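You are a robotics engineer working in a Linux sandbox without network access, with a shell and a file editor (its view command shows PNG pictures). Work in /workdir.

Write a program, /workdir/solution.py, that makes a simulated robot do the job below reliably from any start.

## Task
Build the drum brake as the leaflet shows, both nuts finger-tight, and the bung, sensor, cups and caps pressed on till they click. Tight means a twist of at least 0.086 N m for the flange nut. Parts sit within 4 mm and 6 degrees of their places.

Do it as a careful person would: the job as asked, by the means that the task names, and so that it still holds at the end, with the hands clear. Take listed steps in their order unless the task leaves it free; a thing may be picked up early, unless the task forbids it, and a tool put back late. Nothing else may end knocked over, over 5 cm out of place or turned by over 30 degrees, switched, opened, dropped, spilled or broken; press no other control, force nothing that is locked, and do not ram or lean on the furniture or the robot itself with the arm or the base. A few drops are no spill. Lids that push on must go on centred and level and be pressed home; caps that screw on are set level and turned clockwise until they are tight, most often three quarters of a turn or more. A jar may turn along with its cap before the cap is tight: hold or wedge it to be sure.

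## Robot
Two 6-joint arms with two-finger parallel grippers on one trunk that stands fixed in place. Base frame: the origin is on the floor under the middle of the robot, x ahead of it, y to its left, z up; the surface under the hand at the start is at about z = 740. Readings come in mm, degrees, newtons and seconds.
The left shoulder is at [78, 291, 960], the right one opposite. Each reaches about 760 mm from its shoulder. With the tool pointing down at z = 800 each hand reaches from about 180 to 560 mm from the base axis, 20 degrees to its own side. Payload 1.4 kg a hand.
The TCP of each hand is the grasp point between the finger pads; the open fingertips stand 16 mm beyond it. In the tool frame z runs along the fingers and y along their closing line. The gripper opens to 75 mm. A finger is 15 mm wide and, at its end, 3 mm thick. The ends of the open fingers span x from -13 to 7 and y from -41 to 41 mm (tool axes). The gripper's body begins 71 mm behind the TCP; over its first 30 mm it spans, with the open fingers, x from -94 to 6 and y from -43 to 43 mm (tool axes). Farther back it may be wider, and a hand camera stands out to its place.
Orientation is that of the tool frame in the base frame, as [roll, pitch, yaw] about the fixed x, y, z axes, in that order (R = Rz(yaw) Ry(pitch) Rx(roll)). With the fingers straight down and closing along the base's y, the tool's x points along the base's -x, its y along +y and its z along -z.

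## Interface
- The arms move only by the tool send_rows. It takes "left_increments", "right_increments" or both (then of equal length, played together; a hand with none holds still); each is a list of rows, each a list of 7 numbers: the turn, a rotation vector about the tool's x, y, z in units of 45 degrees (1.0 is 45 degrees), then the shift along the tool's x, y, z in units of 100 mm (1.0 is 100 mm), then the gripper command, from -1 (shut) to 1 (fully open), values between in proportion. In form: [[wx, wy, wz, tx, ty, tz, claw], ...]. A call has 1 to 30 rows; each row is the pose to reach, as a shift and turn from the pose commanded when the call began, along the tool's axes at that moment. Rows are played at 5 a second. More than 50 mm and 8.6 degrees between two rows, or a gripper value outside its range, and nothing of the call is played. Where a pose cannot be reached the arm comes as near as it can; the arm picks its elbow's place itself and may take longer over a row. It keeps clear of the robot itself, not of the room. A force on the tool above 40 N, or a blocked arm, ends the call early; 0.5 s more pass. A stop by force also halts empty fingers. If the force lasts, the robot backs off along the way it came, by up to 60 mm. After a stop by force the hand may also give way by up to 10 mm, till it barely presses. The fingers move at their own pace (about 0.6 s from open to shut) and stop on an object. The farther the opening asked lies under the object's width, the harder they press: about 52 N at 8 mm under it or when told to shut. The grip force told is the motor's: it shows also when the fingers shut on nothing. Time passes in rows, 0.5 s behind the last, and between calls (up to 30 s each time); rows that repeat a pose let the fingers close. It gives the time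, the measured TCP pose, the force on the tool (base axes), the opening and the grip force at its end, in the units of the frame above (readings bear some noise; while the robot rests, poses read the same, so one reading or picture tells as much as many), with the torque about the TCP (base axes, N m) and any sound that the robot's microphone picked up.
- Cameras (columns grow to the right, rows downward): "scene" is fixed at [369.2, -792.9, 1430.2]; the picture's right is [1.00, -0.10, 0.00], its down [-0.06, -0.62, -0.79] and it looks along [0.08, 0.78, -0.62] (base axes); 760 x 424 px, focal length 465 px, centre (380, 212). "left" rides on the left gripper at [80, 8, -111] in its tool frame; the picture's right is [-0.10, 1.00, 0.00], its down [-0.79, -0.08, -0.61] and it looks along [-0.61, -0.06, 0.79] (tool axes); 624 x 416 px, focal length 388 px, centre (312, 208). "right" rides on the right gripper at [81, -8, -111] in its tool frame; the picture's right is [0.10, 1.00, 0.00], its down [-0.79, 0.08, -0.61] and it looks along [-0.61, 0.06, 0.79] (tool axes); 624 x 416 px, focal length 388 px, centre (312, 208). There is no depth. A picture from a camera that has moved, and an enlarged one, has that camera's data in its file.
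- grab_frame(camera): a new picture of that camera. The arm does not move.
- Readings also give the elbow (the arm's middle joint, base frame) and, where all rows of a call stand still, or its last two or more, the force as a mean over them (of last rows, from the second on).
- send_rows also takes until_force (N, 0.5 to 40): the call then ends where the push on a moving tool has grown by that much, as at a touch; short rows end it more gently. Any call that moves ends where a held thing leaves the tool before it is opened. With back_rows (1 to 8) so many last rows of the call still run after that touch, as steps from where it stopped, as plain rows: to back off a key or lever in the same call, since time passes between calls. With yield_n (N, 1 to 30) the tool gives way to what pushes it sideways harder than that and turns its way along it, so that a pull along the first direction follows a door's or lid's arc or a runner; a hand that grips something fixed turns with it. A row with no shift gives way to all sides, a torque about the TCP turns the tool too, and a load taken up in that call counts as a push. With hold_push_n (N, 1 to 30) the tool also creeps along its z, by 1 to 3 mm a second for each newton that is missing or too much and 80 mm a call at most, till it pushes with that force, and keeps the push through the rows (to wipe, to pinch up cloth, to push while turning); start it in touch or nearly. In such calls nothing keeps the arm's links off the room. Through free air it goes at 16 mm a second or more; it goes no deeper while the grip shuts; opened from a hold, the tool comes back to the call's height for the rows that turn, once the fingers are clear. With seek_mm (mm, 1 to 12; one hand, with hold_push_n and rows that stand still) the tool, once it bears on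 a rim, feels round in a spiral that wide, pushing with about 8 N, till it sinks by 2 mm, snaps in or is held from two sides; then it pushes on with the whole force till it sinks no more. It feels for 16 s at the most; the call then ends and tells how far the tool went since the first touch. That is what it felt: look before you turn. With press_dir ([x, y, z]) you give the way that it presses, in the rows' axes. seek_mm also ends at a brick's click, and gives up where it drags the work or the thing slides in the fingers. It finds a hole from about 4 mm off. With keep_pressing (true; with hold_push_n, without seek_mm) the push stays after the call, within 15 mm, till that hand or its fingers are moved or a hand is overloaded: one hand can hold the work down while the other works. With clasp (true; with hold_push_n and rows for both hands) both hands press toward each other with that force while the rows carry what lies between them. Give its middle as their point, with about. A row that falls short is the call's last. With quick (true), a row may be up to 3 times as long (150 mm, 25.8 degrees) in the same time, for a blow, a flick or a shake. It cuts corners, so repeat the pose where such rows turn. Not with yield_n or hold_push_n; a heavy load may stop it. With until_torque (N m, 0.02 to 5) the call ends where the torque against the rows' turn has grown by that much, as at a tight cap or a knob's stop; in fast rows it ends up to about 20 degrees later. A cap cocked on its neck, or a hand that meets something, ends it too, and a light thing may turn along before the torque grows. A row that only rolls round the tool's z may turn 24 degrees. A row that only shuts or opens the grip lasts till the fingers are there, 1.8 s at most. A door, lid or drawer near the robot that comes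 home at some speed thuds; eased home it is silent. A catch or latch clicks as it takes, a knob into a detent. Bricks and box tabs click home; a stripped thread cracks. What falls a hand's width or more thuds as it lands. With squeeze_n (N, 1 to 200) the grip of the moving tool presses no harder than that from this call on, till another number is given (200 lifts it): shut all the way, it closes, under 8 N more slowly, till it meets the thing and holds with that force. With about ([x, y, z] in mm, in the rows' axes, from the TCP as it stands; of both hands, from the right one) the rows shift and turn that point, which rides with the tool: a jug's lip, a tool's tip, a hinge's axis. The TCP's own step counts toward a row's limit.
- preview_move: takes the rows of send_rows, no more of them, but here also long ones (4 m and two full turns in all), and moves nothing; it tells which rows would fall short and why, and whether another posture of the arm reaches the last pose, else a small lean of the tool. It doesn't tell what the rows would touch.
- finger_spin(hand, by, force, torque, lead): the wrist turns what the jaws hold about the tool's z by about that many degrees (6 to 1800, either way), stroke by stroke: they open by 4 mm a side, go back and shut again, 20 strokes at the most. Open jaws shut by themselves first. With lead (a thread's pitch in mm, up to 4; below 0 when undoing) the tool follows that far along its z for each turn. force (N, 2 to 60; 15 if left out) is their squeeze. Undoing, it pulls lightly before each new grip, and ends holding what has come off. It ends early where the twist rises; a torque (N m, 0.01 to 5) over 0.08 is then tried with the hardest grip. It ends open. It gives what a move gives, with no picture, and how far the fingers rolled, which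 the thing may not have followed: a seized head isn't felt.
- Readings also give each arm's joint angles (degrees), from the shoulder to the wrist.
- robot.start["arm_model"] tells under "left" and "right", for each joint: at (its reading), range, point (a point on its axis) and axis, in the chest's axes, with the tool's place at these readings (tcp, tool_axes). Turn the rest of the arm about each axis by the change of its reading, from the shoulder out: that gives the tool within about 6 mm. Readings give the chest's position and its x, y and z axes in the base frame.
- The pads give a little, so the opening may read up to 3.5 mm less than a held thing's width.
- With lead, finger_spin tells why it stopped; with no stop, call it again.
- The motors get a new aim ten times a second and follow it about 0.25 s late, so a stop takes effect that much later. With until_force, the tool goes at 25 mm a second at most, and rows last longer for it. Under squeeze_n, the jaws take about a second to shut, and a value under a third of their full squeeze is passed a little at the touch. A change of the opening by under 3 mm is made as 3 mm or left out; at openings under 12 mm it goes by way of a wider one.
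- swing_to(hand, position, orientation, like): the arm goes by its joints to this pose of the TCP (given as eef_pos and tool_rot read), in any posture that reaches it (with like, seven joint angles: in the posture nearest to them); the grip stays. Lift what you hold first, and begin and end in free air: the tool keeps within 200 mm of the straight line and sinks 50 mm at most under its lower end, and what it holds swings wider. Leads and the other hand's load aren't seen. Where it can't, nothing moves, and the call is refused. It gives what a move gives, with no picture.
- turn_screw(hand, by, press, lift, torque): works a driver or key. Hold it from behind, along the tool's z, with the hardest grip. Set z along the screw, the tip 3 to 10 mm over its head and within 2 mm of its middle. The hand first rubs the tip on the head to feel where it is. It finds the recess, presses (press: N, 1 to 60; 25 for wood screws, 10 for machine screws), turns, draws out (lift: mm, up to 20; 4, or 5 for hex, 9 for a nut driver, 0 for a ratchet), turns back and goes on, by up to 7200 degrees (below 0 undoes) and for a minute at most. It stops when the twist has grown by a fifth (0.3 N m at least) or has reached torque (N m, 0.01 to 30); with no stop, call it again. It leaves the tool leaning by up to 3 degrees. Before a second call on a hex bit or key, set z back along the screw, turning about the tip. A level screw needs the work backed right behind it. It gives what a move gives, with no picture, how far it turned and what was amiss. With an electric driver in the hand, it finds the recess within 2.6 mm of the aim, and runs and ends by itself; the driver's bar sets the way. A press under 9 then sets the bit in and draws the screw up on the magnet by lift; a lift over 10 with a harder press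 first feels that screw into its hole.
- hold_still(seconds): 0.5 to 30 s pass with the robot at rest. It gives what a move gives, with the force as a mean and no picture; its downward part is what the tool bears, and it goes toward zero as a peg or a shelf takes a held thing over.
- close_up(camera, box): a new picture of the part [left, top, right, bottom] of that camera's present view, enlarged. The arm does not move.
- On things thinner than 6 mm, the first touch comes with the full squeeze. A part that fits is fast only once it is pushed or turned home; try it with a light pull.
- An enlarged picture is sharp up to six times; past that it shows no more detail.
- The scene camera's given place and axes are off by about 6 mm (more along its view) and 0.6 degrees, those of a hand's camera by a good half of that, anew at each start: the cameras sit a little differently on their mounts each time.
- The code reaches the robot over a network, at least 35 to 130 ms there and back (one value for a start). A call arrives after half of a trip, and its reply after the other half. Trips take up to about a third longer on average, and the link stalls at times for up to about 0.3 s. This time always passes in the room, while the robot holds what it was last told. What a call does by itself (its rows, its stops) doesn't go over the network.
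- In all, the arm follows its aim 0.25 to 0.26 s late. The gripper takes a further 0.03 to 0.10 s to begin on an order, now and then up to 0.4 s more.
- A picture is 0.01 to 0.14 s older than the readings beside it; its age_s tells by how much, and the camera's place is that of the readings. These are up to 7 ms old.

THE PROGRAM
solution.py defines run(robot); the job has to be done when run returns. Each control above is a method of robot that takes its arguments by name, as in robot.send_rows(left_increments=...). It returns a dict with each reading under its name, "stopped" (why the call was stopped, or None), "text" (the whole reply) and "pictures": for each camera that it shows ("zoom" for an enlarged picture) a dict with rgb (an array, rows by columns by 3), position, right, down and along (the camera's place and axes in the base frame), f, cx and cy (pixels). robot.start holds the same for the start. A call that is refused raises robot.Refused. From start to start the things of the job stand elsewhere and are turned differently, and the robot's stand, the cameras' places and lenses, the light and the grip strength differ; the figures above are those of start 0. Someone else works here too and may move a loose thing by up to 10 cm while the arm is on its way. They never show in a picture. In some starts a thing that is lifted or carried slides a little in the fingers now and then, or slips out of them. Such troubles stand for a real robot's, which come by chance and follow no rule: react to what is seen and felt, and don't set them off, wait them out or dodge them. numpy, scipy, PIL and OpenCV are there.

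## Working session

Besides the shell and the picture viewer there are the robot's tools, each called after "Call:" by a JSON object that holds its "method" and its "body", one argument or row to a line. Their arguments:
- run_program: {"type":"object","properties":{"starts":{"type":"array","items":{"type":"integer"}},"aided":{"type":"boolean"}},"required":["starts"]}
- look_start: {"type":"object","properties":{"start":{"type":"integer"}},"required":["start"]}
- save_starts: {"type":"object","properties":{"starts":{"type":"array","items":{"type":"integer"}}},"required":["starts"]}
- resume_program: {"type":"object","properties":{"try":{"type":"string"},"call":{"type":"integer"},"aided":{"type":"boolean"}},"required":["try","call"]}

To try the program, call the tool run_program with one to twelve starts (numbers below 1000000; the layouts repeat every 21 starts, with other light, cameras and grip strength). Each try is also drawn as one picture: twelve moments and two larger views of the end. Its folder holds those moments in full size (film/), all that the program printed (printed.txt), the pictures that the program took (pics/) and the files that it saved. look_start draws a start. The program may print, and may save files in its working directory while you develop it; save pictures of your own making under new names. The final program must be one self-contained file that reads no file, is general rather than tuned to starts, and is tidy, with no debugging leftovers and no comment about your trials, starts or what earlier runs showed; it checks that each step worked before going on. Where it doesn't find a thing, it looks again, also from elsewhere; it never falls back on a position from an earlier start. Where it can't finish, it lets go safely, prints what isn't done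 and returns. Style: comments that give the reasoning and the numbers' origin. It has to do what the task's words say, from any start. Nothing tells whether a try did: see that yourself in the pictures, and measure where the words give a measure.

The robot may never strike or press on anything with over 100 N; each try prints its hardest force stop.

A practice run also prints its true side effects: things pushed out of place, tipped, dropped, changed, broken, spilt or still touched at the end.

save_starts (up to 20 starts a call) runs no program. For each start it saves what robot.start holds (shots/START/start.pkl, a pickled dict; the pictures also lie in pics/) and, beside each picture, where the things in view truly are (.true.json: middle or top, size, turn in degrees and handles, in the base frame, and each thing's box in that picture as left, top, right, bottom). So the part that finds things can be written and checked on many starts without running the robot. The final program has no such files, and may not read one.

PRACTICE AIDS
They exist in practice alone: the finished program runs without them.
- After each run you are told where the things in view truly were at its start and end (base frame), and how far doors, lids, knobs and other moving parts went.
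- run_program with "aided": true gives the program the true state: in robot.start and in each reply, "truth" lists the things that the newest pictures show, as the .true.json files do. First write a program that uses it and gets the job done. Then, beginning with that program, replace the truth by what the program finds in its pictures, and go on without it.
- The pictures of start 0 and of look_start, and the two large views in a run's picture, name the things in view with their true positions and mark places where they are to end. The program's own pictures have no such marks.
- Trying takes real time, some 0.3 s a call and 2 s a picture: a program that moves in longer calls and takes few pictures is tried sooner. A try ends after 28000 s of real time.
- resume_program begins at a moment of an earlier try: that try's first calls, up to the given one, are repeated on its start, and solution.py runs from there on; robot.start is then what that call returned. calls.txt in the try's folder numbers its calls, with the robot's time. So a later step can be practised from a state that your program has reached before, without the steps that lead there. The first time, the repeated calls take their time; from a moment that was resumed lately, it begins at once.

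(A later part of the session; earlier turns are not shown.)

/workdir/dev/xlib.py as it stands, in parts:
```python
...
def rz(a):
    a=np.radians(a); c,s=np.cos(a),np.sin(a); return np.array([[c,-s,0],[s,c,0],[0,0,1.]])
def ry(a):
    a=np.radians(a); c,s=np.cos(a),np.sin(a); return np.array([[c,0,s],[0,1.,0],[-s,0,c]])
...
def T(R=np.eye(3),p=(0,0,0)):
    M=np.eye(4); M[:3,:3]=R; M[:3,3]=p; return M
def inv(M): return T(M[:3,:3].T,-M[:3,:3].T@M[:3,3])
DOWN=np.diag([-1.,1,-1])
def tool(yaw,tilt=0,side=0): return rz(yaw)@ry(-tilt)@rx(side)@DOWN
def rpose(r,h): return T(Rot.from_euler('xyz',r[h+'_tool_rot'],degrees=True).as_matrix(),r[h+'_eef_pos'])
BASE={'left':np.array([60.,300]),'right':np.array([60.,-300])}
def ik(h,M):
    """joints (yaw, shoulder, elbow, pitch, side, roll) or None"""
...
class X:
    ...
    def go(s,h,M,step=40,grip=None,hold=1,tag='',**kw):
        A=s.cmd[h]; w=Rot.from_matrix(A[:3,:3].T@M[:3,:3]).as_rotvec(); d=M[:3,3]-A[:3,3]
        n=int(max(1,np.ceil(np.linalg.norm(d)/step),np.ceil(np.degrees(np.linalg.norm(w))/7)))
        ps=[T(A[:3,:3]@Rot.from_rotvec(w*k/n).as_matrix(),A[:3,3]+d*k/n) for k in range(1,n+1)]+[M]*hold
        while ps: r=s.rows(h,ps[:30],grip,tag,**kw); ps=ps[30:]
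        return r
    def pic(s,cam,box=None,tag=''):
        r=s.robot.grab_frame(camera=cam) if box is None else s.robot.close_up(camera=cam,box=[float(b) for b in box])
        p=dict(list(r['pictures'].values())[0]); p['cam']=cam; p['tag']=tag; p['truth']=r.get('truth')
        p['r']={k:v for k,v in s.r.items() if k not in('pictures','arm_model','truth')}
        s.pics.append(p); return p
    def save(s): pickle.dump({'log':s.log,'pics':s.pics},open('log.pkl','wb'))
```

```bash
cd /workdir; d=$(ls -d runs/*|tail -1); ls $d; cat $d/printed.txt
```

```text
calls.txt
film
film.png
log.pkl
pics
printed.txt
solution.py
/workdir/runs/004_start1 True 2 3.13.15 (main, Aug  5 2026, 12:25:43) [GCC 15.3.0]
2.2 err [ 0.5 -1.  -0.7] [-0.2  -0.25 -0.  ] q [19.2, 17.4, 0.0, 91.3, 71.0, 89.8, -0.7] ik [-19.2  17.5  91.3  70.9  -0.1  -0.8] F [-1.6, 0.7, -0.3] [] 1.9
2.858020782470703
3.8 err [ 0.4 -0.5 -1.1] [-0.39 -0.37 -0.1 ] q [28.1, 46.3, 0.0, 58.1, 75.1, 89.9, 3.0] ik [-28.   46.3  58.   75.1  -0.2   2.9] F [-2.9, 2.1, 0.2] [] 4.4
5.221331596374512
5.0 err [-1.   1.1 -0.8] [-0.02  0.36  0.27] q [30.4, 44.0, 0.0, 65.8, 60.5, 90.0, 0.7] ik [-30.4  44.1  65.7  60.6  -0.1   0.7] F [1.1, -0.7, 0.6] [] 6.2
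7.396172046661377
6.2 err [-0.4  1.9  1.4] [0.07 0.31 0.17] q [30.4, 48.8, 0.0, 59.8, 51.7, 90.1, 0.6] ik [-30.4  48.9  59.6  51.8   0.1   0.6] F [-2.8, 1.3, 0.0] [] 8.4
9.20334005355835
8.6 err [ 0.8 -0.5  0.6] [-0.12 -0.26 -0.12] q [27.8, 55.7, 0.0, 44.7, 76.0, 93.8, 47.5] ik [-27.7  55.7  44.6  76.1   3.7  47.5] F [-1.0, 1.2, 0.2] [] 11.1
11.923469066619873
12.4 err [ 0.  1. -1.] [0.24 0.35 0.67] q [29.2, 53.8, 0.0, 48.6, 74.8, 86.2, -50.0] ik [-29.2  53.8  48.5  74.9  -3.8 -50. ] F [3.8, -1.3, 0.1] [] 14.9
16.033108472824097
15.4 err [ 0.2 -0.4  1. ] [-0.29  0.05 -0.45] q [13.3, 50.5, 0.0, 58.4, 61.1, 90.2, 2.8] ik [-13.3  50.5  58.3  61.1   0.2   2.9] F [-2.1, 0.4, 0.5] [] 18.6
19.399944067001343
17.3 err [ 0.6 -0.3  0.5] [ 0.34 -0.24  0.25] q [-9.7, 48.8, 0.0, 63.8, 57.1, 90.4, 0.4] ik [ 9.7 48.8 63.8 57.1  0.4  0.5] F [-1.1, -0.2, -0.3] [] 20.9
21.776926279067993
18.7 err [-0.7 -0.8  1.3] [0.09 0.02 0.04] q [-10.4, 54.8, 0.0, 54.6, 45.6, 89.9, -0.3] ik [10.4 54.8 54.4 45.7 -0.1 -0.4] F [-5.8, -0.9, 0.0] [] 22.9
24.054100275039673
20.7 err [-1.4  1.4  0.4] [ 0.   0.2 -0.2] q [-0.2, 31.6, 0.0, 99.0, 49.5, 90.0, -0.4] ik [ 0.2 31.7 98.9 49.6  0.  -0.4] F [2.4, -0.3, -0.7] [] 25.6
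26.408501386642456
22.7 err [ 1.4 -1.9  0.3] [-0.19 -0.12 -0.2 ] q [36.5, 36.7, 0.0, 90.6, 52.5, 89.9, 6.3] ik [-36.5  36.8  90.5  52.5  -0.1   6.3] F [-1.8, 0.6, -0.4] [] 28.0
28.780710220336914
time_s: 22.7
left_eef_pos: [351.4, 78.1, 830.3]
left_tool_rot: [-179.9, 0.2, 149.8]
left_force: [-1.8, 0.6, -0.4]
left_ft_torque: [0.0, -0.02, 0.0]
left_width: 74.9
left_grasp_force: 0.2
left_joint angles: [36.5, 36.7, 0.0, 90.6, 52.5, 89.9, 6.3]
left_elbow: [202.9, 194.2, 1172.1]
right_eef_pos: [256.0, -465.2, 1027.3]
right_tool_rot: [-179.4, 0.0, 179.7]
right_force: [0.7, 0.6, -0.2]
right_ft_torque: [0.01, 0.01, 0.01]
right_width: 74.9
right_grasp_force: 0.0
right_joint angles: [-34.2, 4.7, 0.0, 88.9, 86.0, 90.5, -34.0]
right_elbow: [94.0, -323.0, 1223.0]
left joints allow a turn about the tool's z of: [130.0, -110.0]
chest position: [-0.1, 0.0, 959.8]
chest axes: [[1.0, 0.0, 0.0], [0.0, 1.0, 0.0], [0.0, 0.0, 1.0]]
24.1 err [ 1.  -1.6  1.4] [-0.13 -0.05  0.38] q [27.1, 40.5, 0.0, 71.3, 58.2, 90.4, 2.5] ik [-27.2  40.5  71.2  58.2   0.3   2.5] F [-2.9, 0.9, 0.1] [] 29.8
0 1 24.9 err [-0.2 -1.1  0. ] [-0.09  0.04  0.28] q [27.1, 40.5, 0.0, 71.6, 58.0, 90.3, 2.3] ik [-27.1  40.6  71.4  58.    0.3   2.4] F [2.5, -2.1, 0.4] [] 30.8
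0 1 25.6 err [-0.7 -0.4  0.1] [-0.09  0.04  0.28] q [27.0, 40.6, 0.0, 71.5, 58.0, 90.3, 2.2] ik [-27.   40.6  71.4  58.    0.3   2.3] F [-2.3, 1.3, -0.3] [] 31.4
0 1 26.4 err [-0.4 -0.5  0.9] [-0.17 -0.14  0.28] q [27.0, 40.6, 0.0, 71.2, 58.0, 90.3, 2.2] ik [-26.9  40.7  71.1  58.1   0.3   2.2] F [-2.4, 1.6, -0.9] [] 32.0
0 1 27.1 err [ 0.1 -0.9  0.8] [-0.22 -0.23  0.28] q [26.9, 40.9, 0.0, 70.8, 58.0, 90.3, 2.2] ik [-26.9  40.9  70.6  58.1   0.3   2.2] F [-2.6, 2.1, 0.1] [] 32.6
0 1 27.9 err [ 1.4 -1.1  0.4] [-0.17 -0.36  0.2 ] q [26.8, 41.4, 0.0, 70.1, 58.2, 90.3, 2.0] ik [-26.8  41.4  69.9  58.3   0.4   2. ] F [-3.5, 2.4, -1.6] [] 33.2
0 1 28.6 err [ 1.2 -0.5  0. ] [-0.17 -0.36  0.2 ] q [26.7, 41.5, 0.0, 69.9, 58.2, 90.3, 1.9] ik [-26.7  41.5  69.8  58.3   0.3   1.9] F [-3.1, 1.1, -1.4] [] 33.8
0 -1 29.4 err [ 1.7 -0.8  0.1] [-0.17 -0.36  0.2 ] q [26.8, 41.4, 0.0, 70.0, 58.2, 90.3, 1.9] ik [-26.8  41.4  69.9  58.2   0.4   2. ] F [0.9, -1.2, 0.3] [] 34.4
0 -1 30.1 err [ 0.1 -0.2 -1.8] [0.04 0.09 0.1 ] q [26.8, 41.3, 0.0, 70.5, 58.2, 90.3, 1.9] ik [-26.9  41.4  70.5  58.3   0.3   1.9] F [4.1, -1.8, 0.7] [] 35.5
0 -1 30.9 err [ 1.1  0.  -2. ] [0.08 0.18 0.1 ] q [26.8, 41.4, 0.0, 70.6, 58.2, 90.3, 1.9] ik [-26.8  41.5  70.3  58.4   0.3   1.9] F [1.8, -1.8, -0.1] [] 36.2
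0 -1 31.7 err [-0.1  0.7 -1.7] [0.13 0.27 0.1 ] q [26.9, 40.9, 0.0, 71.3, 58.1, 90.3, 1.9] ik [-26.9  41.   71.1  58.2   0.3   2. ] F [2.5, -1.5, 0.3] [] 36.9
0 -1 32.4 err [-0.3  1.1 -1.3] [ 0.13  0.27 -0.  ] q [26.9, 40.6, 0.0, 71.7, 58.0, 90.3, 1.9] ik [-26.9  40.7  71.6  58.1   0.3   1.9] F [3.4, -1.0, 0.5] [] 37.6
0 -1 33.2 err [-0.8  0.9 -1.6] [ 0.17  0.36 -0.  ] q [27.0, 40.4, 0.0, 72.1, 57.9, 90.3, 1.9] ik [-27.   40.5  72.   58.    0.3   2. ] F [4.1, -1.9, 0.5] [] 38.2
0 -1 33.9 err [-0.8  1.3 -1.1] [ 0.17  0.36 -0.1 ] q [27.0, 40.1, 0.0, 72.4, 57.8, 90.3, 1.9] ik [-27.   40.2  72.3  57.9   0.3   1.9] F [3.0, -1.1, 0.7] [] 38.8
0 -1 34.7 err [-0.7  1.7 -1.8] [ 0.17  0.36 -0.1 ] q [27.0, 39.9, 0.0, 73.0, 57.5, 90.3, 2.0] ik [-27.   40.   72.9  57.6   0.3   1.9] F [2.5, -0.7, 0.1] [] 39.4
1 1 35.5 err [-0.7  0.7 -1.8] [ 0.17  0.36 -0.1 ] q [27.0, 39.9, 0.0, 73.0, 57.5, 90.3, 2.0] ik [-27.   40.   72.9  57.6   0.3   1.9] F [1.7, -1.3, 0.0] [] 40.5
1 1 36.2 err [-0.4  0.5 -1.3] [ 0.13  0.27 -0.  ] q [26.9, 39.8, 0.0, 73.1, 57.5, 90.3, 1.9] ik [-26.9  39.8  73.   57.5   0.3   1.9] F [3.2, -1.1, 0.3] [] 41.1
1 1 37.0 err [-1.1  0.9 -1.6] [0.13 0.27 0.1 ] q [26.8, 39.5, 0.0, 73.6, 57.2, 90.3, 1.9] ik [-26.8  39.5  73.6  57.2   0.3   1.9] F [4.0, -1.7, 0.1] [] 41.7
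1 1 37.7 err [-0.7  0.5 -1.5] [0.13 0.27 0.2 ] q [26.7, 39.5, 0.0, 73.6, 57.2, 90.3, 1.9] ik [-26.7  39.5  73.5  57.2   0.3   1.9] F [2.2, -1.7, 1.4] [] 42.3
1 1 38.5 err [-1.7  1.  -1.5] [0.13 0.27 0.2 ] q [26.6, 39.2, 0.0, 74.2, 57.0, 90.3, 1.8] ik [-26.6  39.1  74.2  57.    0.3   1.8] F [2.8, -1.4, 0.0] [] 42.9
1 1 39.2 err [-1.4  0.4 -1. ] [0.13 0.27 0.2 ] q [26.5, 39.1, 0.0, 74.2, 57.0, 90.3, 1.7] ik [-26.5  39.1  74.1  57.1   0.3   1.7] F [0.5, 0.4, -0.5] [] 43.5
1 -1 40.0 err [-1.5  1.1 -1. ] [0.13 0.27 0.2 ] q [26.6, 39.1, 0.0, 74.2, 57.0, 90.3, 1.7] ik [-26.6  39.2  74.   57.1   0.3   1.8] F [0.3, 0.6, -0.7] [] 44.1
1 -1 40.7 err [-0.2  1.   0.2] [-0.04 -0.09  0.1 ] q [26.6, 39.1, 0.0, 73.9, 57.0, 90.3, 1.7] ik [-26.6  39.1  73.9  56.9   0.3   1.7] F [0.2, -0.9, 0.2] [] 45.2
1 -1 41.5 err [-0.6  0.9  0. ] [ 0. -0. -0.] q [26.8, 39.1, 0.0, 73.9, 57.0, 90.3, 1.8] ik [-26.8  39.2  73.7  57.1   0.3   1.8] F [-0.6, 1.2, -0.1] [] 45.8
1 -1 42.2 err [0.7 0.8 1. ] [-0.13 -0.27 -0.  ] q [26.8, 39.2, 0.0, 73.5, 57.0, 90.3, 1.8] ik [-26.8  39.3  73.3  57.1   0.3   1.8] F [-1.7, 1.4, -0.6] [] 46.3
1 -1 43.0 err [0.2 0.2 0.8] [-0.13 -0.27 -0.2 ] q [27.1, 39.3, 0.0, 73.4, 57.0, 90.3, 1.8] ik [-27.1  39.4  73.3  57.1   0.3   1.8] F [-1.5, 1.5, -0.5] [] 46.8
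1 -1 43.8 err [0.2 1.1 0.9] [-0.13 -0.27 -0.2 ] q [27.1, 39.3, 0.0, 73.4, 57.0, 90.3, 1.8] ik [-27.1  39.4  73.2  57.1   0.3   1.8] F [-2.1, 1.6, -0.4] [] 47.4
1 -1 44.5 err [1.3 1.3 0.4] [-0.17 -0.36 -0.2 ] q [27.1, 39.6, 0.0, 73.0, 57.0, 90.3, 1.9] ik [-27.1  39.6  72.9  57.1   0.3   1.9] F [-3.5, 1.6, 0.0] [] 48.0
1 -1 45.3 err [1.5 1.  0.9] [-0.17 -0.36 -0.2 ] q [27.2, 39.7, 0.0, 72.7, 57.2, 90.3, 2.0] ik [-27.2  39.8  72.5  57.3   0.4   2. ] F [-3.5, 2.2, -0.4] [] 48.6
2 1 46.0 err [1.2 0.6 0.4] [-0.17 -0.36 -0.2 ] q [27.3, 39.8, 0.0, 72.4, 57.4, 90.3, 2.0] ik [-27.3  39.8  72.5  57.4   0.4   2.1] F [-2.5, 1.0, 0.6] [] 49.7
2 1 46.8 err [1.  1.  0.7] [-0.13 -0.27 -0.2 ] q [27.2, 39.8, 0.0, 72.2, 57.8, 90.3, 2.0] ik [-27.3  39.7  72.2  57.8   0.4   2. ] F [-2.3, 0.6, -0.4] [] 50.4
2 1 47.5 err [2.  0.4 1.5] [-0.17 -0.36 -0.2 ] q [27.3, 39.9, 0.0, 71.6, 58.1, 90.3, 2.0] ik [-27.3  39.9  71.6  58.1   0.4   2. ] F [-3.3, 1.1, -0.9] [] 51.0
2 1 48.3 err [ 2.3 -0.4  1.1] [-0.17 -0.36 -0.2 ] q [27.3, 39.9, 0.0, 71.4, 58.3, 90.3, 2.1] ik [-27.3  40.   71.2  58.4   0.4   2.1] F [-2.1, 2.1, 0.2] [] 51.5
2 1 49.0 err [2.  0.1 0.3] [-0.13 -0.27 -0.2 ] q [27.3, 39.9, 0.0, 71.4, 58.5, 90.3, 2.1] ik [-27.3  40.   71.2  58.5   0.4   2.1] F [-3.5, 1.8, -0.8] [] 52.2
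2 1 49.8 err [ 1.4  0.2 -0.1] [-0.13 -0.27 -0.2 ] q [27.3, 39.8, 0.0, 71.4, 58.5, 90.3, 2.1] ik [-27.3  39.8  71.4  58.5   0.4   2.1] F [1.5, -0.4, -0.2] [] 52.8
2 -1 50.6 err [1.5 0.3 0.7] [-0.08 -0.18 -0.2 ] q [27.3, 39.8, 0.0, 71.4, 58.5, 90.3, 2.1] ik [-27.3  39.9  71.2  58.7   0.4   2.1] F [1.7, -0.2, 0.8] [] 53.4
2 -1 51.3 err [0.  0.4 0.3] [-0.   0.  -0.2] q [27.4, 39.8, 0.0, 71.7, 58.5, 90.3, 2.1] ik [-27.4  39.8  71.7  58.5   0.4   2.1] F [2.5, -1.9, 0.0] [] 54.6
2 -1 52.1 err [-0.8  0.4 -0.4] [ 0.08  0.18 -0.2 ] q [27.4, 39.8, 0.0, 72.1, 58.2, 90.3, 2.2] ik [-27.4  39.9  71.9  58.4   0.4   2.2] F [1.9, -0.7, -0.8] [] 55.2
2 -1 52.8 err [-0.7  0.7  0.3] [ 0.08  0.18 -0.2 ] q [27.4, 39.9, 0.0, 72.1, 58.2, 90.3, 2.2] ik [-27.4  39.9  72.   58.3   0.4   2.2] F [-1.2, 1.7, -0.5] [] 55.8
2 -1 53.6 err [0.2 1.  1. ] [-0.05  0.13 -0.12] q [27.3, 39.9, 0.0, 72.2, 58.0, 90.3, 2.1] ik [-27.3  40.   71.9  58.2   0.3   2.1] F [1.7, -0.9, 1.7] [] 56.5
2 -1 54.4 err [-1.   0.8  0.1] [ 0.04  0.09 -0.2 ] q [27.4, 39.9, 0.0, 72.6, 57.7, 90.3, 2.1] ik [-27.4  39.8  72.6  57.6   0.4   2.2] F [1.1, -0.5, 0.7] [] 57.2
2 -1 55.1 err [-0.8  1.3  0.3] [ 0.04  0.09 -0.1 ] q [27.3, 39.9, 0.0, 72.7, 57.5, 90.3, 2.1] ik [-27.3  39.9  72.8  57.4   0.4   2.2] F [-1.3, 0.6, -1.0] [] 57.8
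2 -1 55.9 err [-0.3  0.8  0.8] [-0.   0.  -0.2] q [27.3, 39.9, 0.0, 72.8, 57.3, 90.3, 2.1] ik [-27.4  39.9  72.8  57.3   0.4   2.1] F [-1.4, 0.9, 0.4] [] 58.4
60.2 err [ 0.3 -0.7 -0.4] [0.2 0.1 0.2] q [8.3, 14.7, 0.0, 94.8, 70.5, 89.8, 8.1] ik [ 8.3 14.8 94.7 70.5  0.2 -8.1] F [2.8, 0.9, 1.0] [] 62.3
61.8 err [-0.6  0.3  0.9] [ 0.1 -0.  -0.1] q [6.6, 42.4, 0.0, 80.7, 56.8, 89.9, 6.7] ik [ 6.6 42.5 80.5 56.9  0.1 -6.7] F [-3.5, 0.0, 0.6] [] 64.5
63.4 err [-0.4  1.8  1.4] [ 0.09  0.2  -0.06] q [2.4, 52.3, 0.0, 59.0, 43.8, 91.0, 2.3] ik [ 2.4 52.5 58.8 44.  -1.  -2.3] F [0.6, 0.0, -0.3] [] 67.5
65.4 err [ 1.6 -1.9  0.4] [-0.08 -0.35  0.16] q [24.1, 53.7, 0.0, 52.8, 63.3, 90.9, 3.9] ik [24.1 53.7 52.8 63.3 -0.9 -3.9] F [-3.8, -0.7, -0.8] [] 70.2
66.9 err [ 0.2  1.1 -1.2] [-0.02 -0.14 -0.22] q [37.6, 57.5, 0.0, 41.4, 71.0, 90.6, 2.8] ik [37.6 57.6 41.1 71.1 -0.6 -2.8] F [-2.8, -2.6, -0.6] [] 72.2
68.3 err [-0.6 -1.4 -2.2] [-0.36 -0.01  0.2 ] q [43.2, 45.1, 0.0, 76.8, 58.3, 90.3, 7.9] ik [43.1 45.  76.9 58.3 -0.3 -7.9] F [1.5, 1.6, -0.5] [] 74.7
```

```bash
cd /workdir/dev; cat > u.py <<'E'
import numpy as np, cv2, pickle, glob, os
def last(k=-1): return sorted(glob.glob('/workdir/runs/*'))[k]
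def rundir(n): return glob.glob('/workdir/runs/%03d_*'%n)[0]
def load(n): return pickle.load(open(rundir(n)+'/log.pkl','rb'))
def mont(ims,out='m',cols=2,scale=1,labels=None):
    ims=[cv2.resize(m,None,fx=scale,fy=scale,interpolation=cv2.INTER_AREA if scale<1 else cv2.INTER_CUBIC) if scale!=1 else m.copy() for m in ims]
    h=max(m.shape[0] for m in ims); w=max(m.shape[1] for m in ims)
    W=np.zeros((h*((len(ims)+cols-1)//cols),w*cols,3),np.uint8)
    for i,m in enumerate(ims):
        m=np.ascontiguousarray(m)
        if m.ndim==2: m=np.dstack([m]*3)
        if labels is not None: cv2.putText(m,str(labels[i]),(4,16),0,.5,(255,0,255),1,cv2.LINE_AA)
        W[(i//cols)*h:(i//cols)*h+m.shape[0],(i%cols)*w:(i%cols)*w+m.shape[1]]=m
    cv2.imwrite('/workdir/v/%s.png'%out,W[...,::-1])
E
python3 -c "
from u import *
d=load(4); P=d['pics']
ii=[1,2,3,4,5,6]
mont([P[i]['rgb'] for i in ii],'a',labels=ii)
ii=[7,8,9,10,12,13]
mont([P[i]['rgb'] for i in ii],'b',labels=ii)
print([t['name'] for t in P[2]['truth']],[t['name'] for t in P[10]['truth']])
"
```

```text
['wheel cylinder', 'anchor block', 'anchor cover plate', 'leading brake shoe', 'green hold-down spring', 'trailing brake shoe', 'green hold-down spring', 'handbrake lever', 'adjuster pawl', 'adjuster strut', 'red return spring', 'blue return spring', 'spring cup', 'teal pivot cap', 'flange nut', 'spring cup'] ['wheel cylinder', 'anchor block', 'anchor cover plate', 'leading brake shoe', 'green hold-down spring', 'trailing brake shoe', 'green hold-down spring', 'handbrake lever', 'adjuster pawl', 'adjuster strut', 'red return spring', 'blue return spring', 'spring cup', 'teal pivot cap', 'flange nut', 'spring cup']
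```

View /workdir/v/a.png

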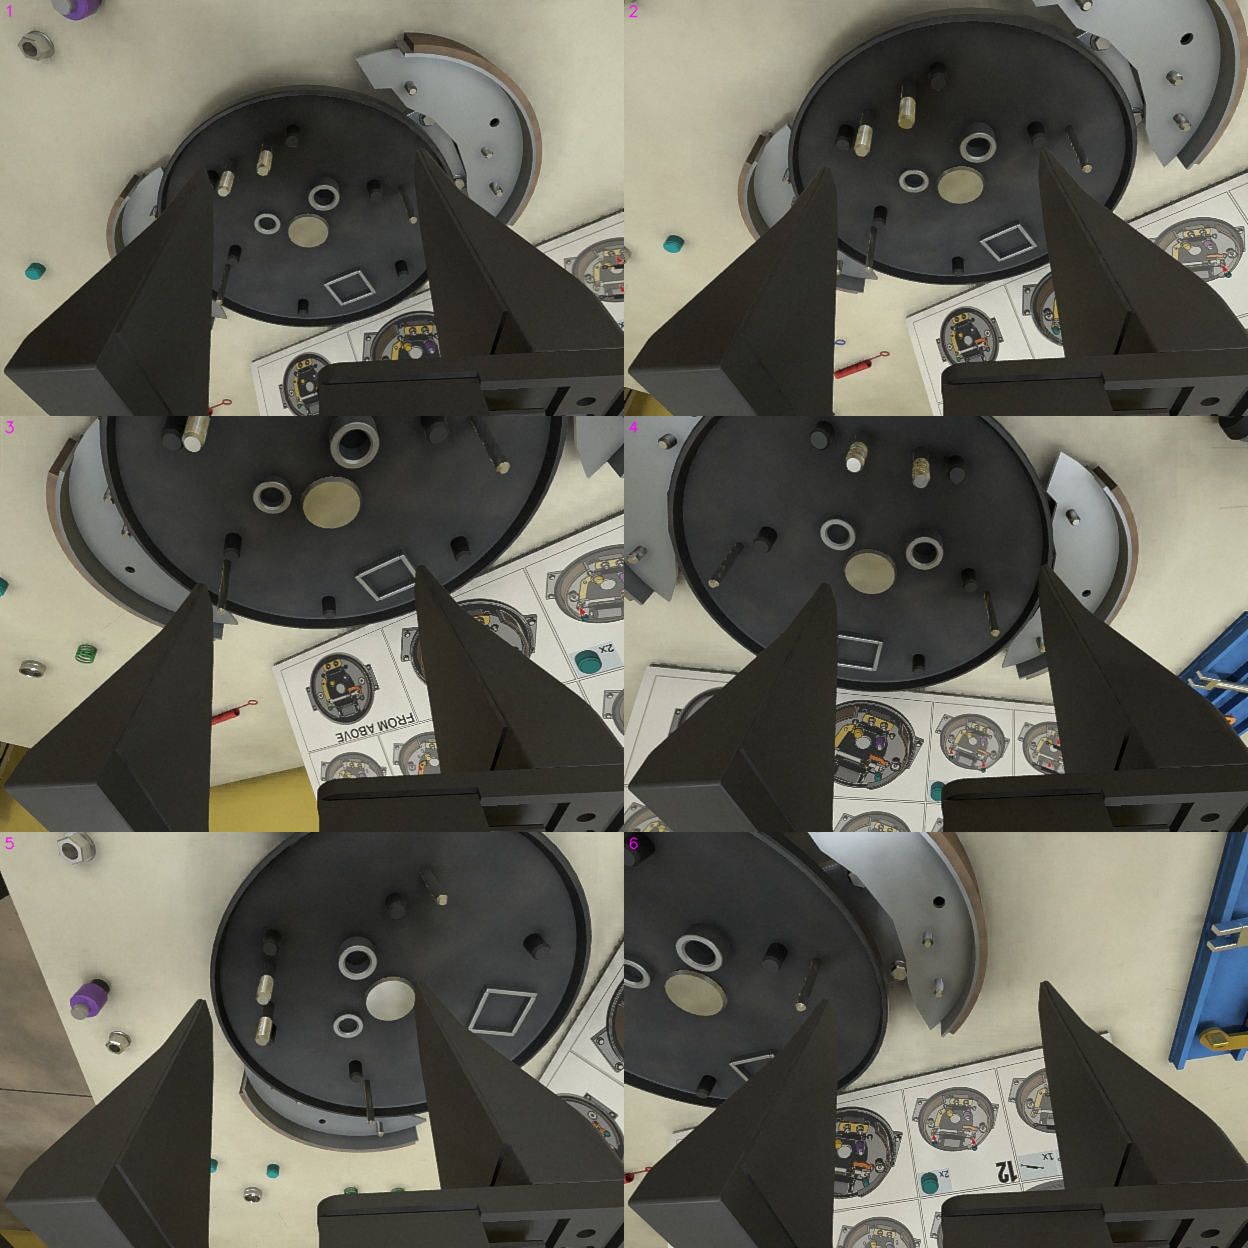

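View /workdir/v/b.png

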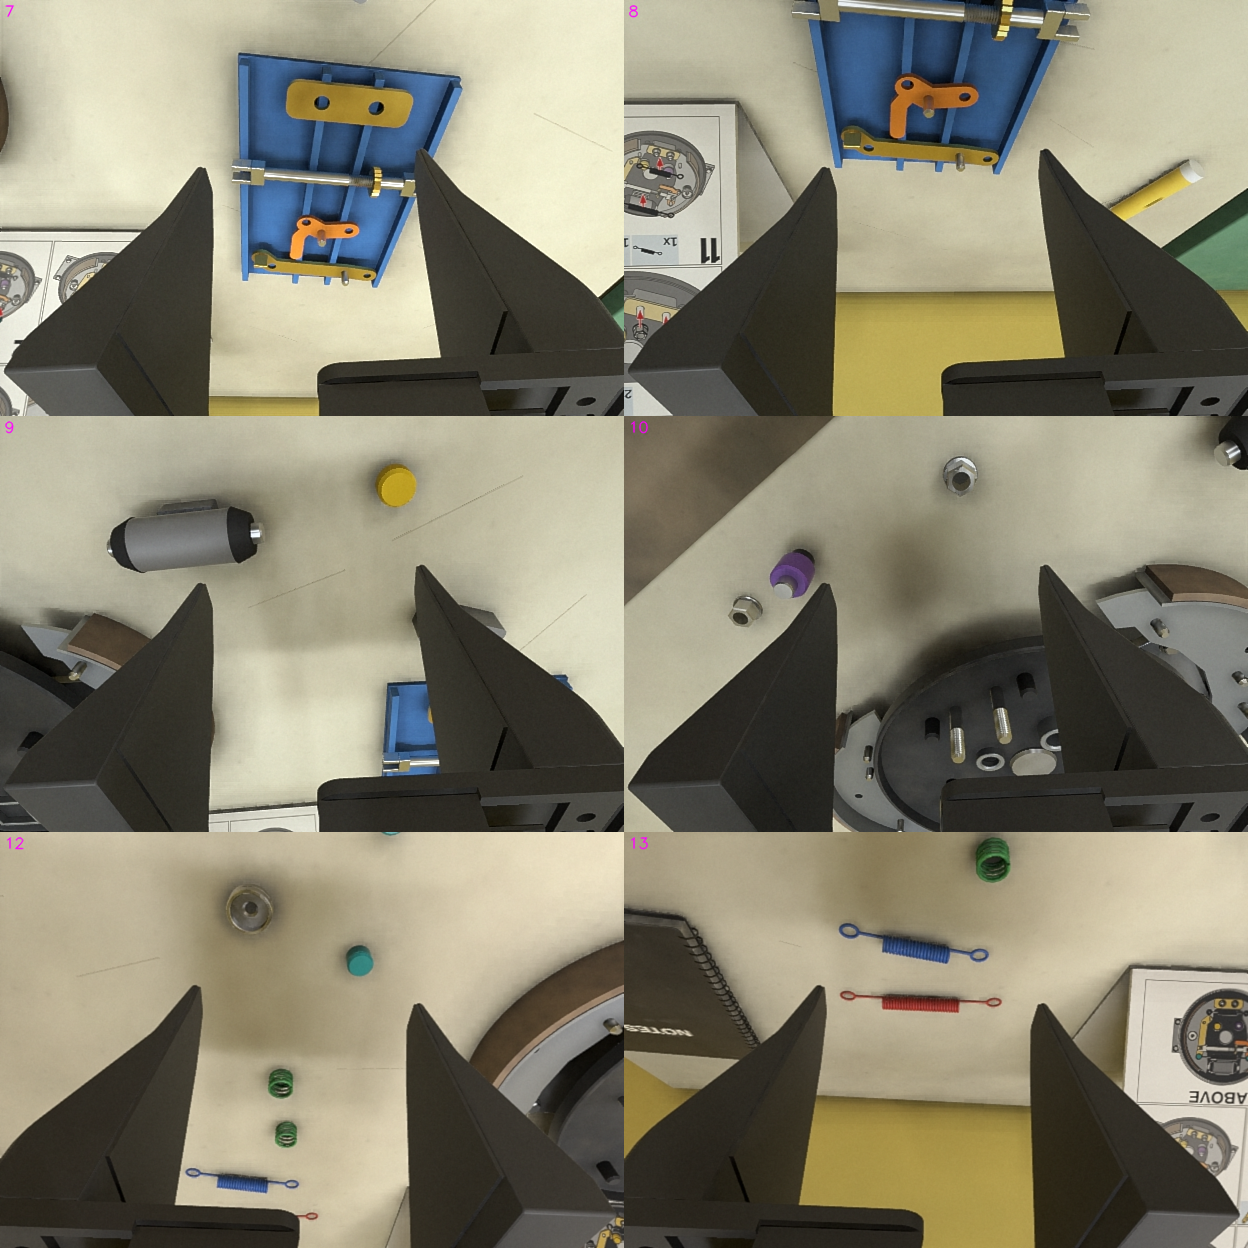

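```bash
cd /workdir/dev; cat > ba0.py <<'E'
from u import *; from xlib import *
from scipy.optimize import least_squares
np.set_printoptions(suppress=True,precision=1,linewidth=200)
P=load(4)['pics']
obs={1:((0,0),dict(A=(324,197),B=(267,223),H=(308,231),S1=(263,170),S2=(224,191),P1=(413,219),P2=(219,303),Q1=(361,270),Q2=(375,291),Q3=(338,306),Q4=(324,284),a=(292,141),c=(375,193),d=(233,258),e=(401,271),f=(302,309))),
2:((624,0),dict(A=(977,147),B=(913,181),H=(961,185),S1=(907,122),S2=(862,150),P1=(1087,168),P2=(869,274),Q1=(1021,224),Q2=(1037,246),Q3=(995,262),Q4=(980,239),a=(938,82),b=(843,143),c=(1038,141),d=(879,220),f=(957,269))),
3:((0,416),dict(A=(354,443),B=(272,497),H=(331,503),S2=(191,443),P1=(502,467),Q1=(404,555),Q3=(371,599),Q4=(356,578),d=(231,551),e=(462,554),f=(328,611),b=(171,440))),
4:((624,416),dict(A=(924,553),B=(837,535),H=(870,573),S1=(920,481),S2=(854,465),P1=(994,632),P2=(713,583),Q1=(881,640),Q2=(878,671),b=(819,441),a=(956,475),c=(969,585),d=(763,543),e=(919,667))),
5:((0,832),dict(A=(357,963),B=(348,1026),H=(391,999),S1=(263,998),S2=(263,1039),P1=(442,900),P2=(369,1119),Q1=(486,989),Q2=(537,992),Q3=(519,1033),Q4=(470,1032),a=(270,949),c=(397,911),d=(356,1075),e=(541,951)))}
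names=sorted({k for o in obs.values() for k in o[1]})
def cam(p): return T(np.c_[p['right'],p['down'],p['along']],p['position'])
def res(v):
    X=v[:3*len(names)].reshape(-1,3); D=v[3*len(names):].reshape(-1,6); out=[]
    for d,(i,(o,pts)) in zip(D,obs.items()):
        C=cam(P[i])@T(Rot.from_rotvec(d[:3],degrees=True).as_matrix(),d[3:])
        for k,uv in pts.items():
            x=(inv(C)@np.r_[X[names.index(k)],1])[:3]
            out+=list(x[:2]/x[2]*388.5+[312,208]-(np.array(uv)-o+.5))
        out+=list(d[:3]/3)+list(d[3:]/6)+list((d[:3]-D[:,:3].mean(0))/.7)+list((d[3:]-D[:,3:].mean(0))/2)
    return np.array(out)
v=least_squares(res,np.r_[np.tile([520,40,780.],len(names)),np.zeros(30)]).x
X=dict(zip(names,v[:3*len(names)].reshape(-1,3))); print(v[3*len(names):].reshape(-1,6),np.std(res(v)))
print(X['H'])
ey=X['P1']-X['P2']; ey/=np.linalg.norm(ey)
ex=(X['e']+X['f'])/2-(X['a']+X['b'])/2; ex-=ey*(ex@ey); ex/=np.linalg.norm(ex); R=np.c_[ex,ey,np.cross(ex,ey)]
print(Rot.from_matrix(R).as_rotvec(degrees=True))
for k in names: print(k,R.T@(X[k]-X['H']))
E
python3 ba0.py
```

```text
[[ 0.  -0.1  0.4 -0.3 -0.5  0.8]
 [ 0.4 -0.1  0.1  0.2 -0.2  2.7]
 [ 0.  -0.6 -0.1  1.7  0.9  2.9]
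 [-0.  -0.6  0.1  2.3 -0.8  0.2]
 [-0.1 -0.6 -0.1  0.5 -1.3  0.7]] 0.6704799785699316
[535.6  33.4 775.7]
[-2.4 -2.2 -1.2]
A [-28.4  29.   10.1]
B [-24.6 -22.7   3.5]
H [0. 0. 0.]
P1 [-0.2 79.3 38.3]
P2 [ -0.2 -80.3  38.3]
Q1 [55.8 18.   4.4]
Q2 [86.8 19.3  4.9]
Q3 [103.2 -26.2 -11.8]
Q4 [ 59.4 -18.1   0.9]
S1 [-79.3  13.8  35.2]
S2 [-78.9 -16.5  34.7]
a [-78.8  33.2  14. ]
b [-77.9 -35.5  11.5]
c [-12.9  62.   11.9]
d [-12.3 -63.1   8.7]
e [72.6 48.7  8.8]
f [ 61.6 -42.5  16.7]
```

```bash
cd /workdir/dev; cat >> xlib.py <<'E'
def cam(p): return T(np.c_[p['right'],p['down'],p['along']],p['position'])
def proj(p,X):
    x=(np.asarray(X,float)-p['position'])@np.c_[p['right'],p['down'],p['along']]
    return x[...,:2]/x[...,2:]*p['f']+[p['cx'],p['cy']]
def hit(p,uv,z):
    d=np.c_[p['right'],p['down'],p['along']]@[(uv[0]-p['cx'])/p['f'],(uv[1]-p['cy'])/p['f'],1]
    return p['position']+d*(z-p['position'][2])/d[2]
def mount(r,h): return inv(rpose(r,h))@cam(r['pictures'][h])
def okq(h,M):
    q=ik(h,M)
    return q is not None and q[1]<508 and abs(q[0][3])<85 and abs(q[0][4])<80 and abs(q[0][5])<112
def viewpose(x,h,X,yaw,tilt,z,v=100,side=0):
    m=mount(x.robot.start,h); R=tool(yaw,tilt,side); d=R@m[:3,:3]@[0,(v-208)/388.5,1]; o=R@m[:3,3]
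    t=(X[2]-z-o[2])/d[2]
    return T(R,np.asarray(X)-d*t-o)
def zoom(x,h,X,mm,tag=''):
    C=rpose(x.r,h)@mount(x.robot.start,h); c=(inv(C)@np.r_[X,1])[:3]; u=c[:2]/c[2]*388.5+[312,208]
    hh=np.clip(mm/c[2]*388.5/2,35,208); w=hh*1.5
    u=np.clip(u,[w,hh],[624-w,416-hh])
    return x.pic(h,[u[0]-w,u[1]-hh,u[0]+w,u[1]+hh],tag)
E
python3 - <<'E'
from xlib import *
import pickle
p=pickle.load(open('../shots/9/start.pkl','rb'))['pictures']['scene']
q=dict(p,f=1899.7,cx=396.3,cy=71.8)
print(hit(q,(373,190),775),hit(q,(155,270),740),hit(q,(20,50),743),hit(q,(58,280),743),hit(q,(311,368),743))
q=dict(p,f=2744.1,cx=-515.1,cy=-108.4); print(hit(q,(510,395),740))
q=dict(p,f=1050.9,cx=74.4,cy=211.1); print(hit(q,(468,401),740),hit(q,(170,265),740))
print(mount(pickle.load(open('../shots/9/start.pkl','rb')),'left').round(3))
E
```

```text
[522.51509788   6.6057853  775.        ] [403.62701329  38.95369821 740.        ] [456.36460125 423.81887868 743.        ] [350.8859957   47.02826324 743.        ] [ 425.93236572 -107.23096168  743.        ]
[ 731.26507265 -329.32638275  740.        ]
[ 735.8575662  -326.36307489  740.        ] [683.07866518  47.56994198 740.        ]
[[-9.80000e-02 -7.87000e-01 -6.10000e-01  8.01480e+01]
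 [ 9.95000e-01 -7.80000e-02 -6.00000e-02  8.30100e+00]
 [-0.00000e+00 -6.12000e-01  7.91000e-01 -1.10645e+02]
 [ 0.00000e+00  0.00000e+00  0.00000e+00  1.00000e+00]]
```

```bash
cd /workdir/dev; cat > e2.py <<'E'
def run(robot):
    x=X(robot)
    def azim(h,X): d=np.array(X[:2])-BASE[h]; return np.degrees(np.arctan2(d[1],d[0]))
    def shots(h,name,Xc,z,subs,views):
        for dy,v in views:
            for tilt in (-10,0,8,16,24,32):
                M=viewpose(x,h,Xc,azim(h,Xc)+dy,tilt*np.cos(np.radians(dy)),z,v,side=-tilt*np.sin(np.radians(dy))*-1) if abs(dy)<1 else None
                if M is None:
                    az=azim(h,Xc); R=rz(az)@ry(-tilt)@rz(dy)@DOWN
                    m=mount(x.robot.start,h); d=R@m[:3,:3]@[0,(v-208)/388.5,1]; o=R@m[:3,3]
                    t=(Xc[2]-z-o[2])/d[2]; M=T(R,np.asarray(Xc)-d*t-o)
                if okq(h,M): break
            else: print('skip',name,dy); continue
            x.go(h,M); x.pic(h,tag=name)
            for n,S,mm in subs: zoom(x,h,S,mm,n)
    try:
        c=np.array([522,7,775.])
        h='right'; x.go(h,T(tool(0),(300,-330,950))); h='left'
        x.go(h,T(tool(-30),(350,150,950)))
        V=[(0,110),(70,110),(-70,110)]
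        shots(h,'plate',c,900,[('plate',c+[dx,dy,10],120) for dx in(-55,55) for dy in(-50,50)],[(0,130),(60,130),(-60,130),(100,130),(-100,130)])
        shots(h,'lshoe',[567,195,756],860,[('lshoe',[567+dx,195,756],100) for dx in(-45,45)],V+[(105,110),(-105,110)])
        shots(h,'lever',[645,430,757],830,[('lever',[662,439,757],95),('pawl',[633,421,757],55)],V)
        shots(h,'strut',[560,370,757],830,[('strut',[582,383,757],110),('cover',[539,354,755],65)],V)
        shots(h,'bung',[430,400,745],810,[('bung',[456,424,745],45),('block',[386,353,749],55)],V)
        shots(h,'cyl',[390,200,750],825,[('cyl',[370,208,757],80),('nut',[422,184,746],35)],V)
        shots(h,'sensor',[390,40,750],870,[('sensor',[404,39,757],55),('nut',[351,47,746],35)],V)
        x.go(h,T(tool(0),(300,330,950))); h='right'
        x.go(h,T(tool(30),(350,-150,950)))
        shots(h,'plate',c,900,[('plate',c+[dx,dy,10],120) for dx in(-55,55) for dy in(-50,50)],[(0,130),(60,130),(-60,130)])
        shots(h,'tshoe',[557,-162,756],860,[('tshoe',[557+dx,-162,756],100) for dx in(-45,45)],V+[(105,110),(-105,110)])
        shots(h,'cap',[430,-140,745],860,[('cap',[430,-89,745],35),('green',[431,-198,747],35)],V)
        shots(h,'cup',[420,-255,745],800,[('cup',[396,-247,744],35),('green',[440,-261,747],35)],V)
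        shots(h,'springs',[590,-310,745],850,[('red',[615,-340,746],110),('blue',[566,-282,746],90)],V)
        x.go(h,T(tool(0,15),(540,-230,900)))
        x.pic(h,tag='leaf')
        for b in [(208,130,416,269),(208,200,416,339),(208,270,416,409)]: x.pic(h,b,tag='leaf')
    finally: x.save()
E
cat xlib.py e2.py > ../solution.py
```

```text
(no output)
```

Call:
{"method": "run_program", "body": {
  "starts": [9]
}}

```text
start 9: the program ran to its end; ended at 127 s after 193 calls; force stops 0; side effects: none; picture: runs/005_start9/film.png
truly, at the start (base frame, mm): wheel cylinder middle [370.0, 208.0, 757.0], turned -100.0 degrees; anchor block middle [386.0, 353.0, 749.0], turned -104.0 degrees; anchor cover plate middle [539.0, 354.0, 754.0], turned -55.0 degrees; leading brake shoe middle [567.0, 195.0, 756.0], turned -80.0 degrees; green hold-down spring middle [440.0, -261.0, 747.0], turned -53.0 degrees; trailing brake shoe middle [557.0, -162.0, 756.0], turned -85.0 degrees; green hold-down spring middle [431.0, -198.0, 747.0], turned -86.0 degrees; handbrake lever middle [662.0, 439.0, 760.0], turned 35.0 degrees; adjuster pawl middle [633.0, 421.0, 760.0], turned 35.0 degrees; adjuster strut middle [582.0, 383.0, 757.0], turned -55.0 degrees; red return spring middle [615.0, -340.0, 746.0], turned -94.0 degrees; blue return spring middle [566.0, -282.0, 746.0], turned -96.0 degrees; spring cup middle [396.0, -247.0, 744.0], turned -115.0 degrees; teal pivot cap middle [430.0, -89.0, 745.0], turned -128.0 degrees; flange nut middle [422.0, 184.0, 746.0], turned -64.0 degrees; spring cup middle [444.0, -331.0, 744.0], turned -93.0 degrees
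truly, at the end (base frame, mm): wheel cylinder middle [370.0, 208.0, 757.0], turned -100.0 degrees; anchor block middle [386.0, 353.0, 749.0], turned -104.0 degrees; anchor cover plate middle [539.0, 354.0, 754.0], turned -55.0 degrees; leading brake shoe middle [567.0, 195.0, 756.0], turned -80.0 degrees; green hold-down spring middle [440.0, -261.0, 747.0], turned -53.0 degrees; trailing brake shoe middle [557.0, -162.0, 756.0], turned -85.0 degrees; green hold-down spring middle [431.0, -198.0, 747.0], turned -86.0 degrees; handbrake lever middle [662.0, 439.0, 760.0], turned 35.0 degrees; adjuster pawl middle [633.0, 421.0, 760.0], turned 35.0 degrees; adjuster strut middle [582.0, 383.0, 757.0], turned -55.0 degrees; red return spring middle [615.0, -340.0, 746.0], turned -94.0 degrees; blue return spring middle [566.0, -282.0, 746.0], turned -96.0 degrees; spring cup middle [396.0, -247.0, 744.0], turned -115.0 degrees; teal pivot cap middle [430.0, -89.0, 745.0], turned -128.0 degrees; flange nut middle [422.0, 184.0, 746.0], turned -64.0 degrees; spring cup middle [444.0, -331.0, 744.0], turned -93.0 degrees
```

```bash
cd /workdir/dev; python3 -c "
from u import *
P=load(5)['pics']
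print([(i,p['tag']) for i,p in enumerate(P) if p['f']<400], len(P))
ii=[i for i,p in enumerate(P) if p['tag']=='leaf']
mont([P[i]['rgb'] for i in ii],'a',labels=ii)
"
```

```text
[(0, 'plate'), (5, 'plate'), (10, 'plate'), (15, 'plate'), (20, 'plate'), (25, 'lshoe'), (28, 'lshoe'), (31, 'lshoe'), (34, 'lshoe'), (37, 'lshoe'), (40, 'lever'), (43, 'lever'), (46, 'lever'), (49, 'strut'), (52, 'strut'), (55, 'strut'), (58, 'bung'), (61, 'bung'), (64, 'bung'), (67, 'cyl'), (70, 'cyl'), (73, 'cyl'), (76, 'sensor'), (79, 'sensor'), (82, 'sensor'), (85, 'plate'), (90, 'plate'), (95, 'plate'), (100, 'tshoe'), (103, 'tshoe'), (106, 'tshoe'), (109, 'tshoe'), (112, 'tshoe'), (115, 'cap'), (118, 'cap'), (121, 'cap'), (124, 'cup'), (127, 'cup'), (130, 'cup'), (133, 'springs'), (136, 'springs'), (139, 'springs'), (142, 'leaf')] 146
```

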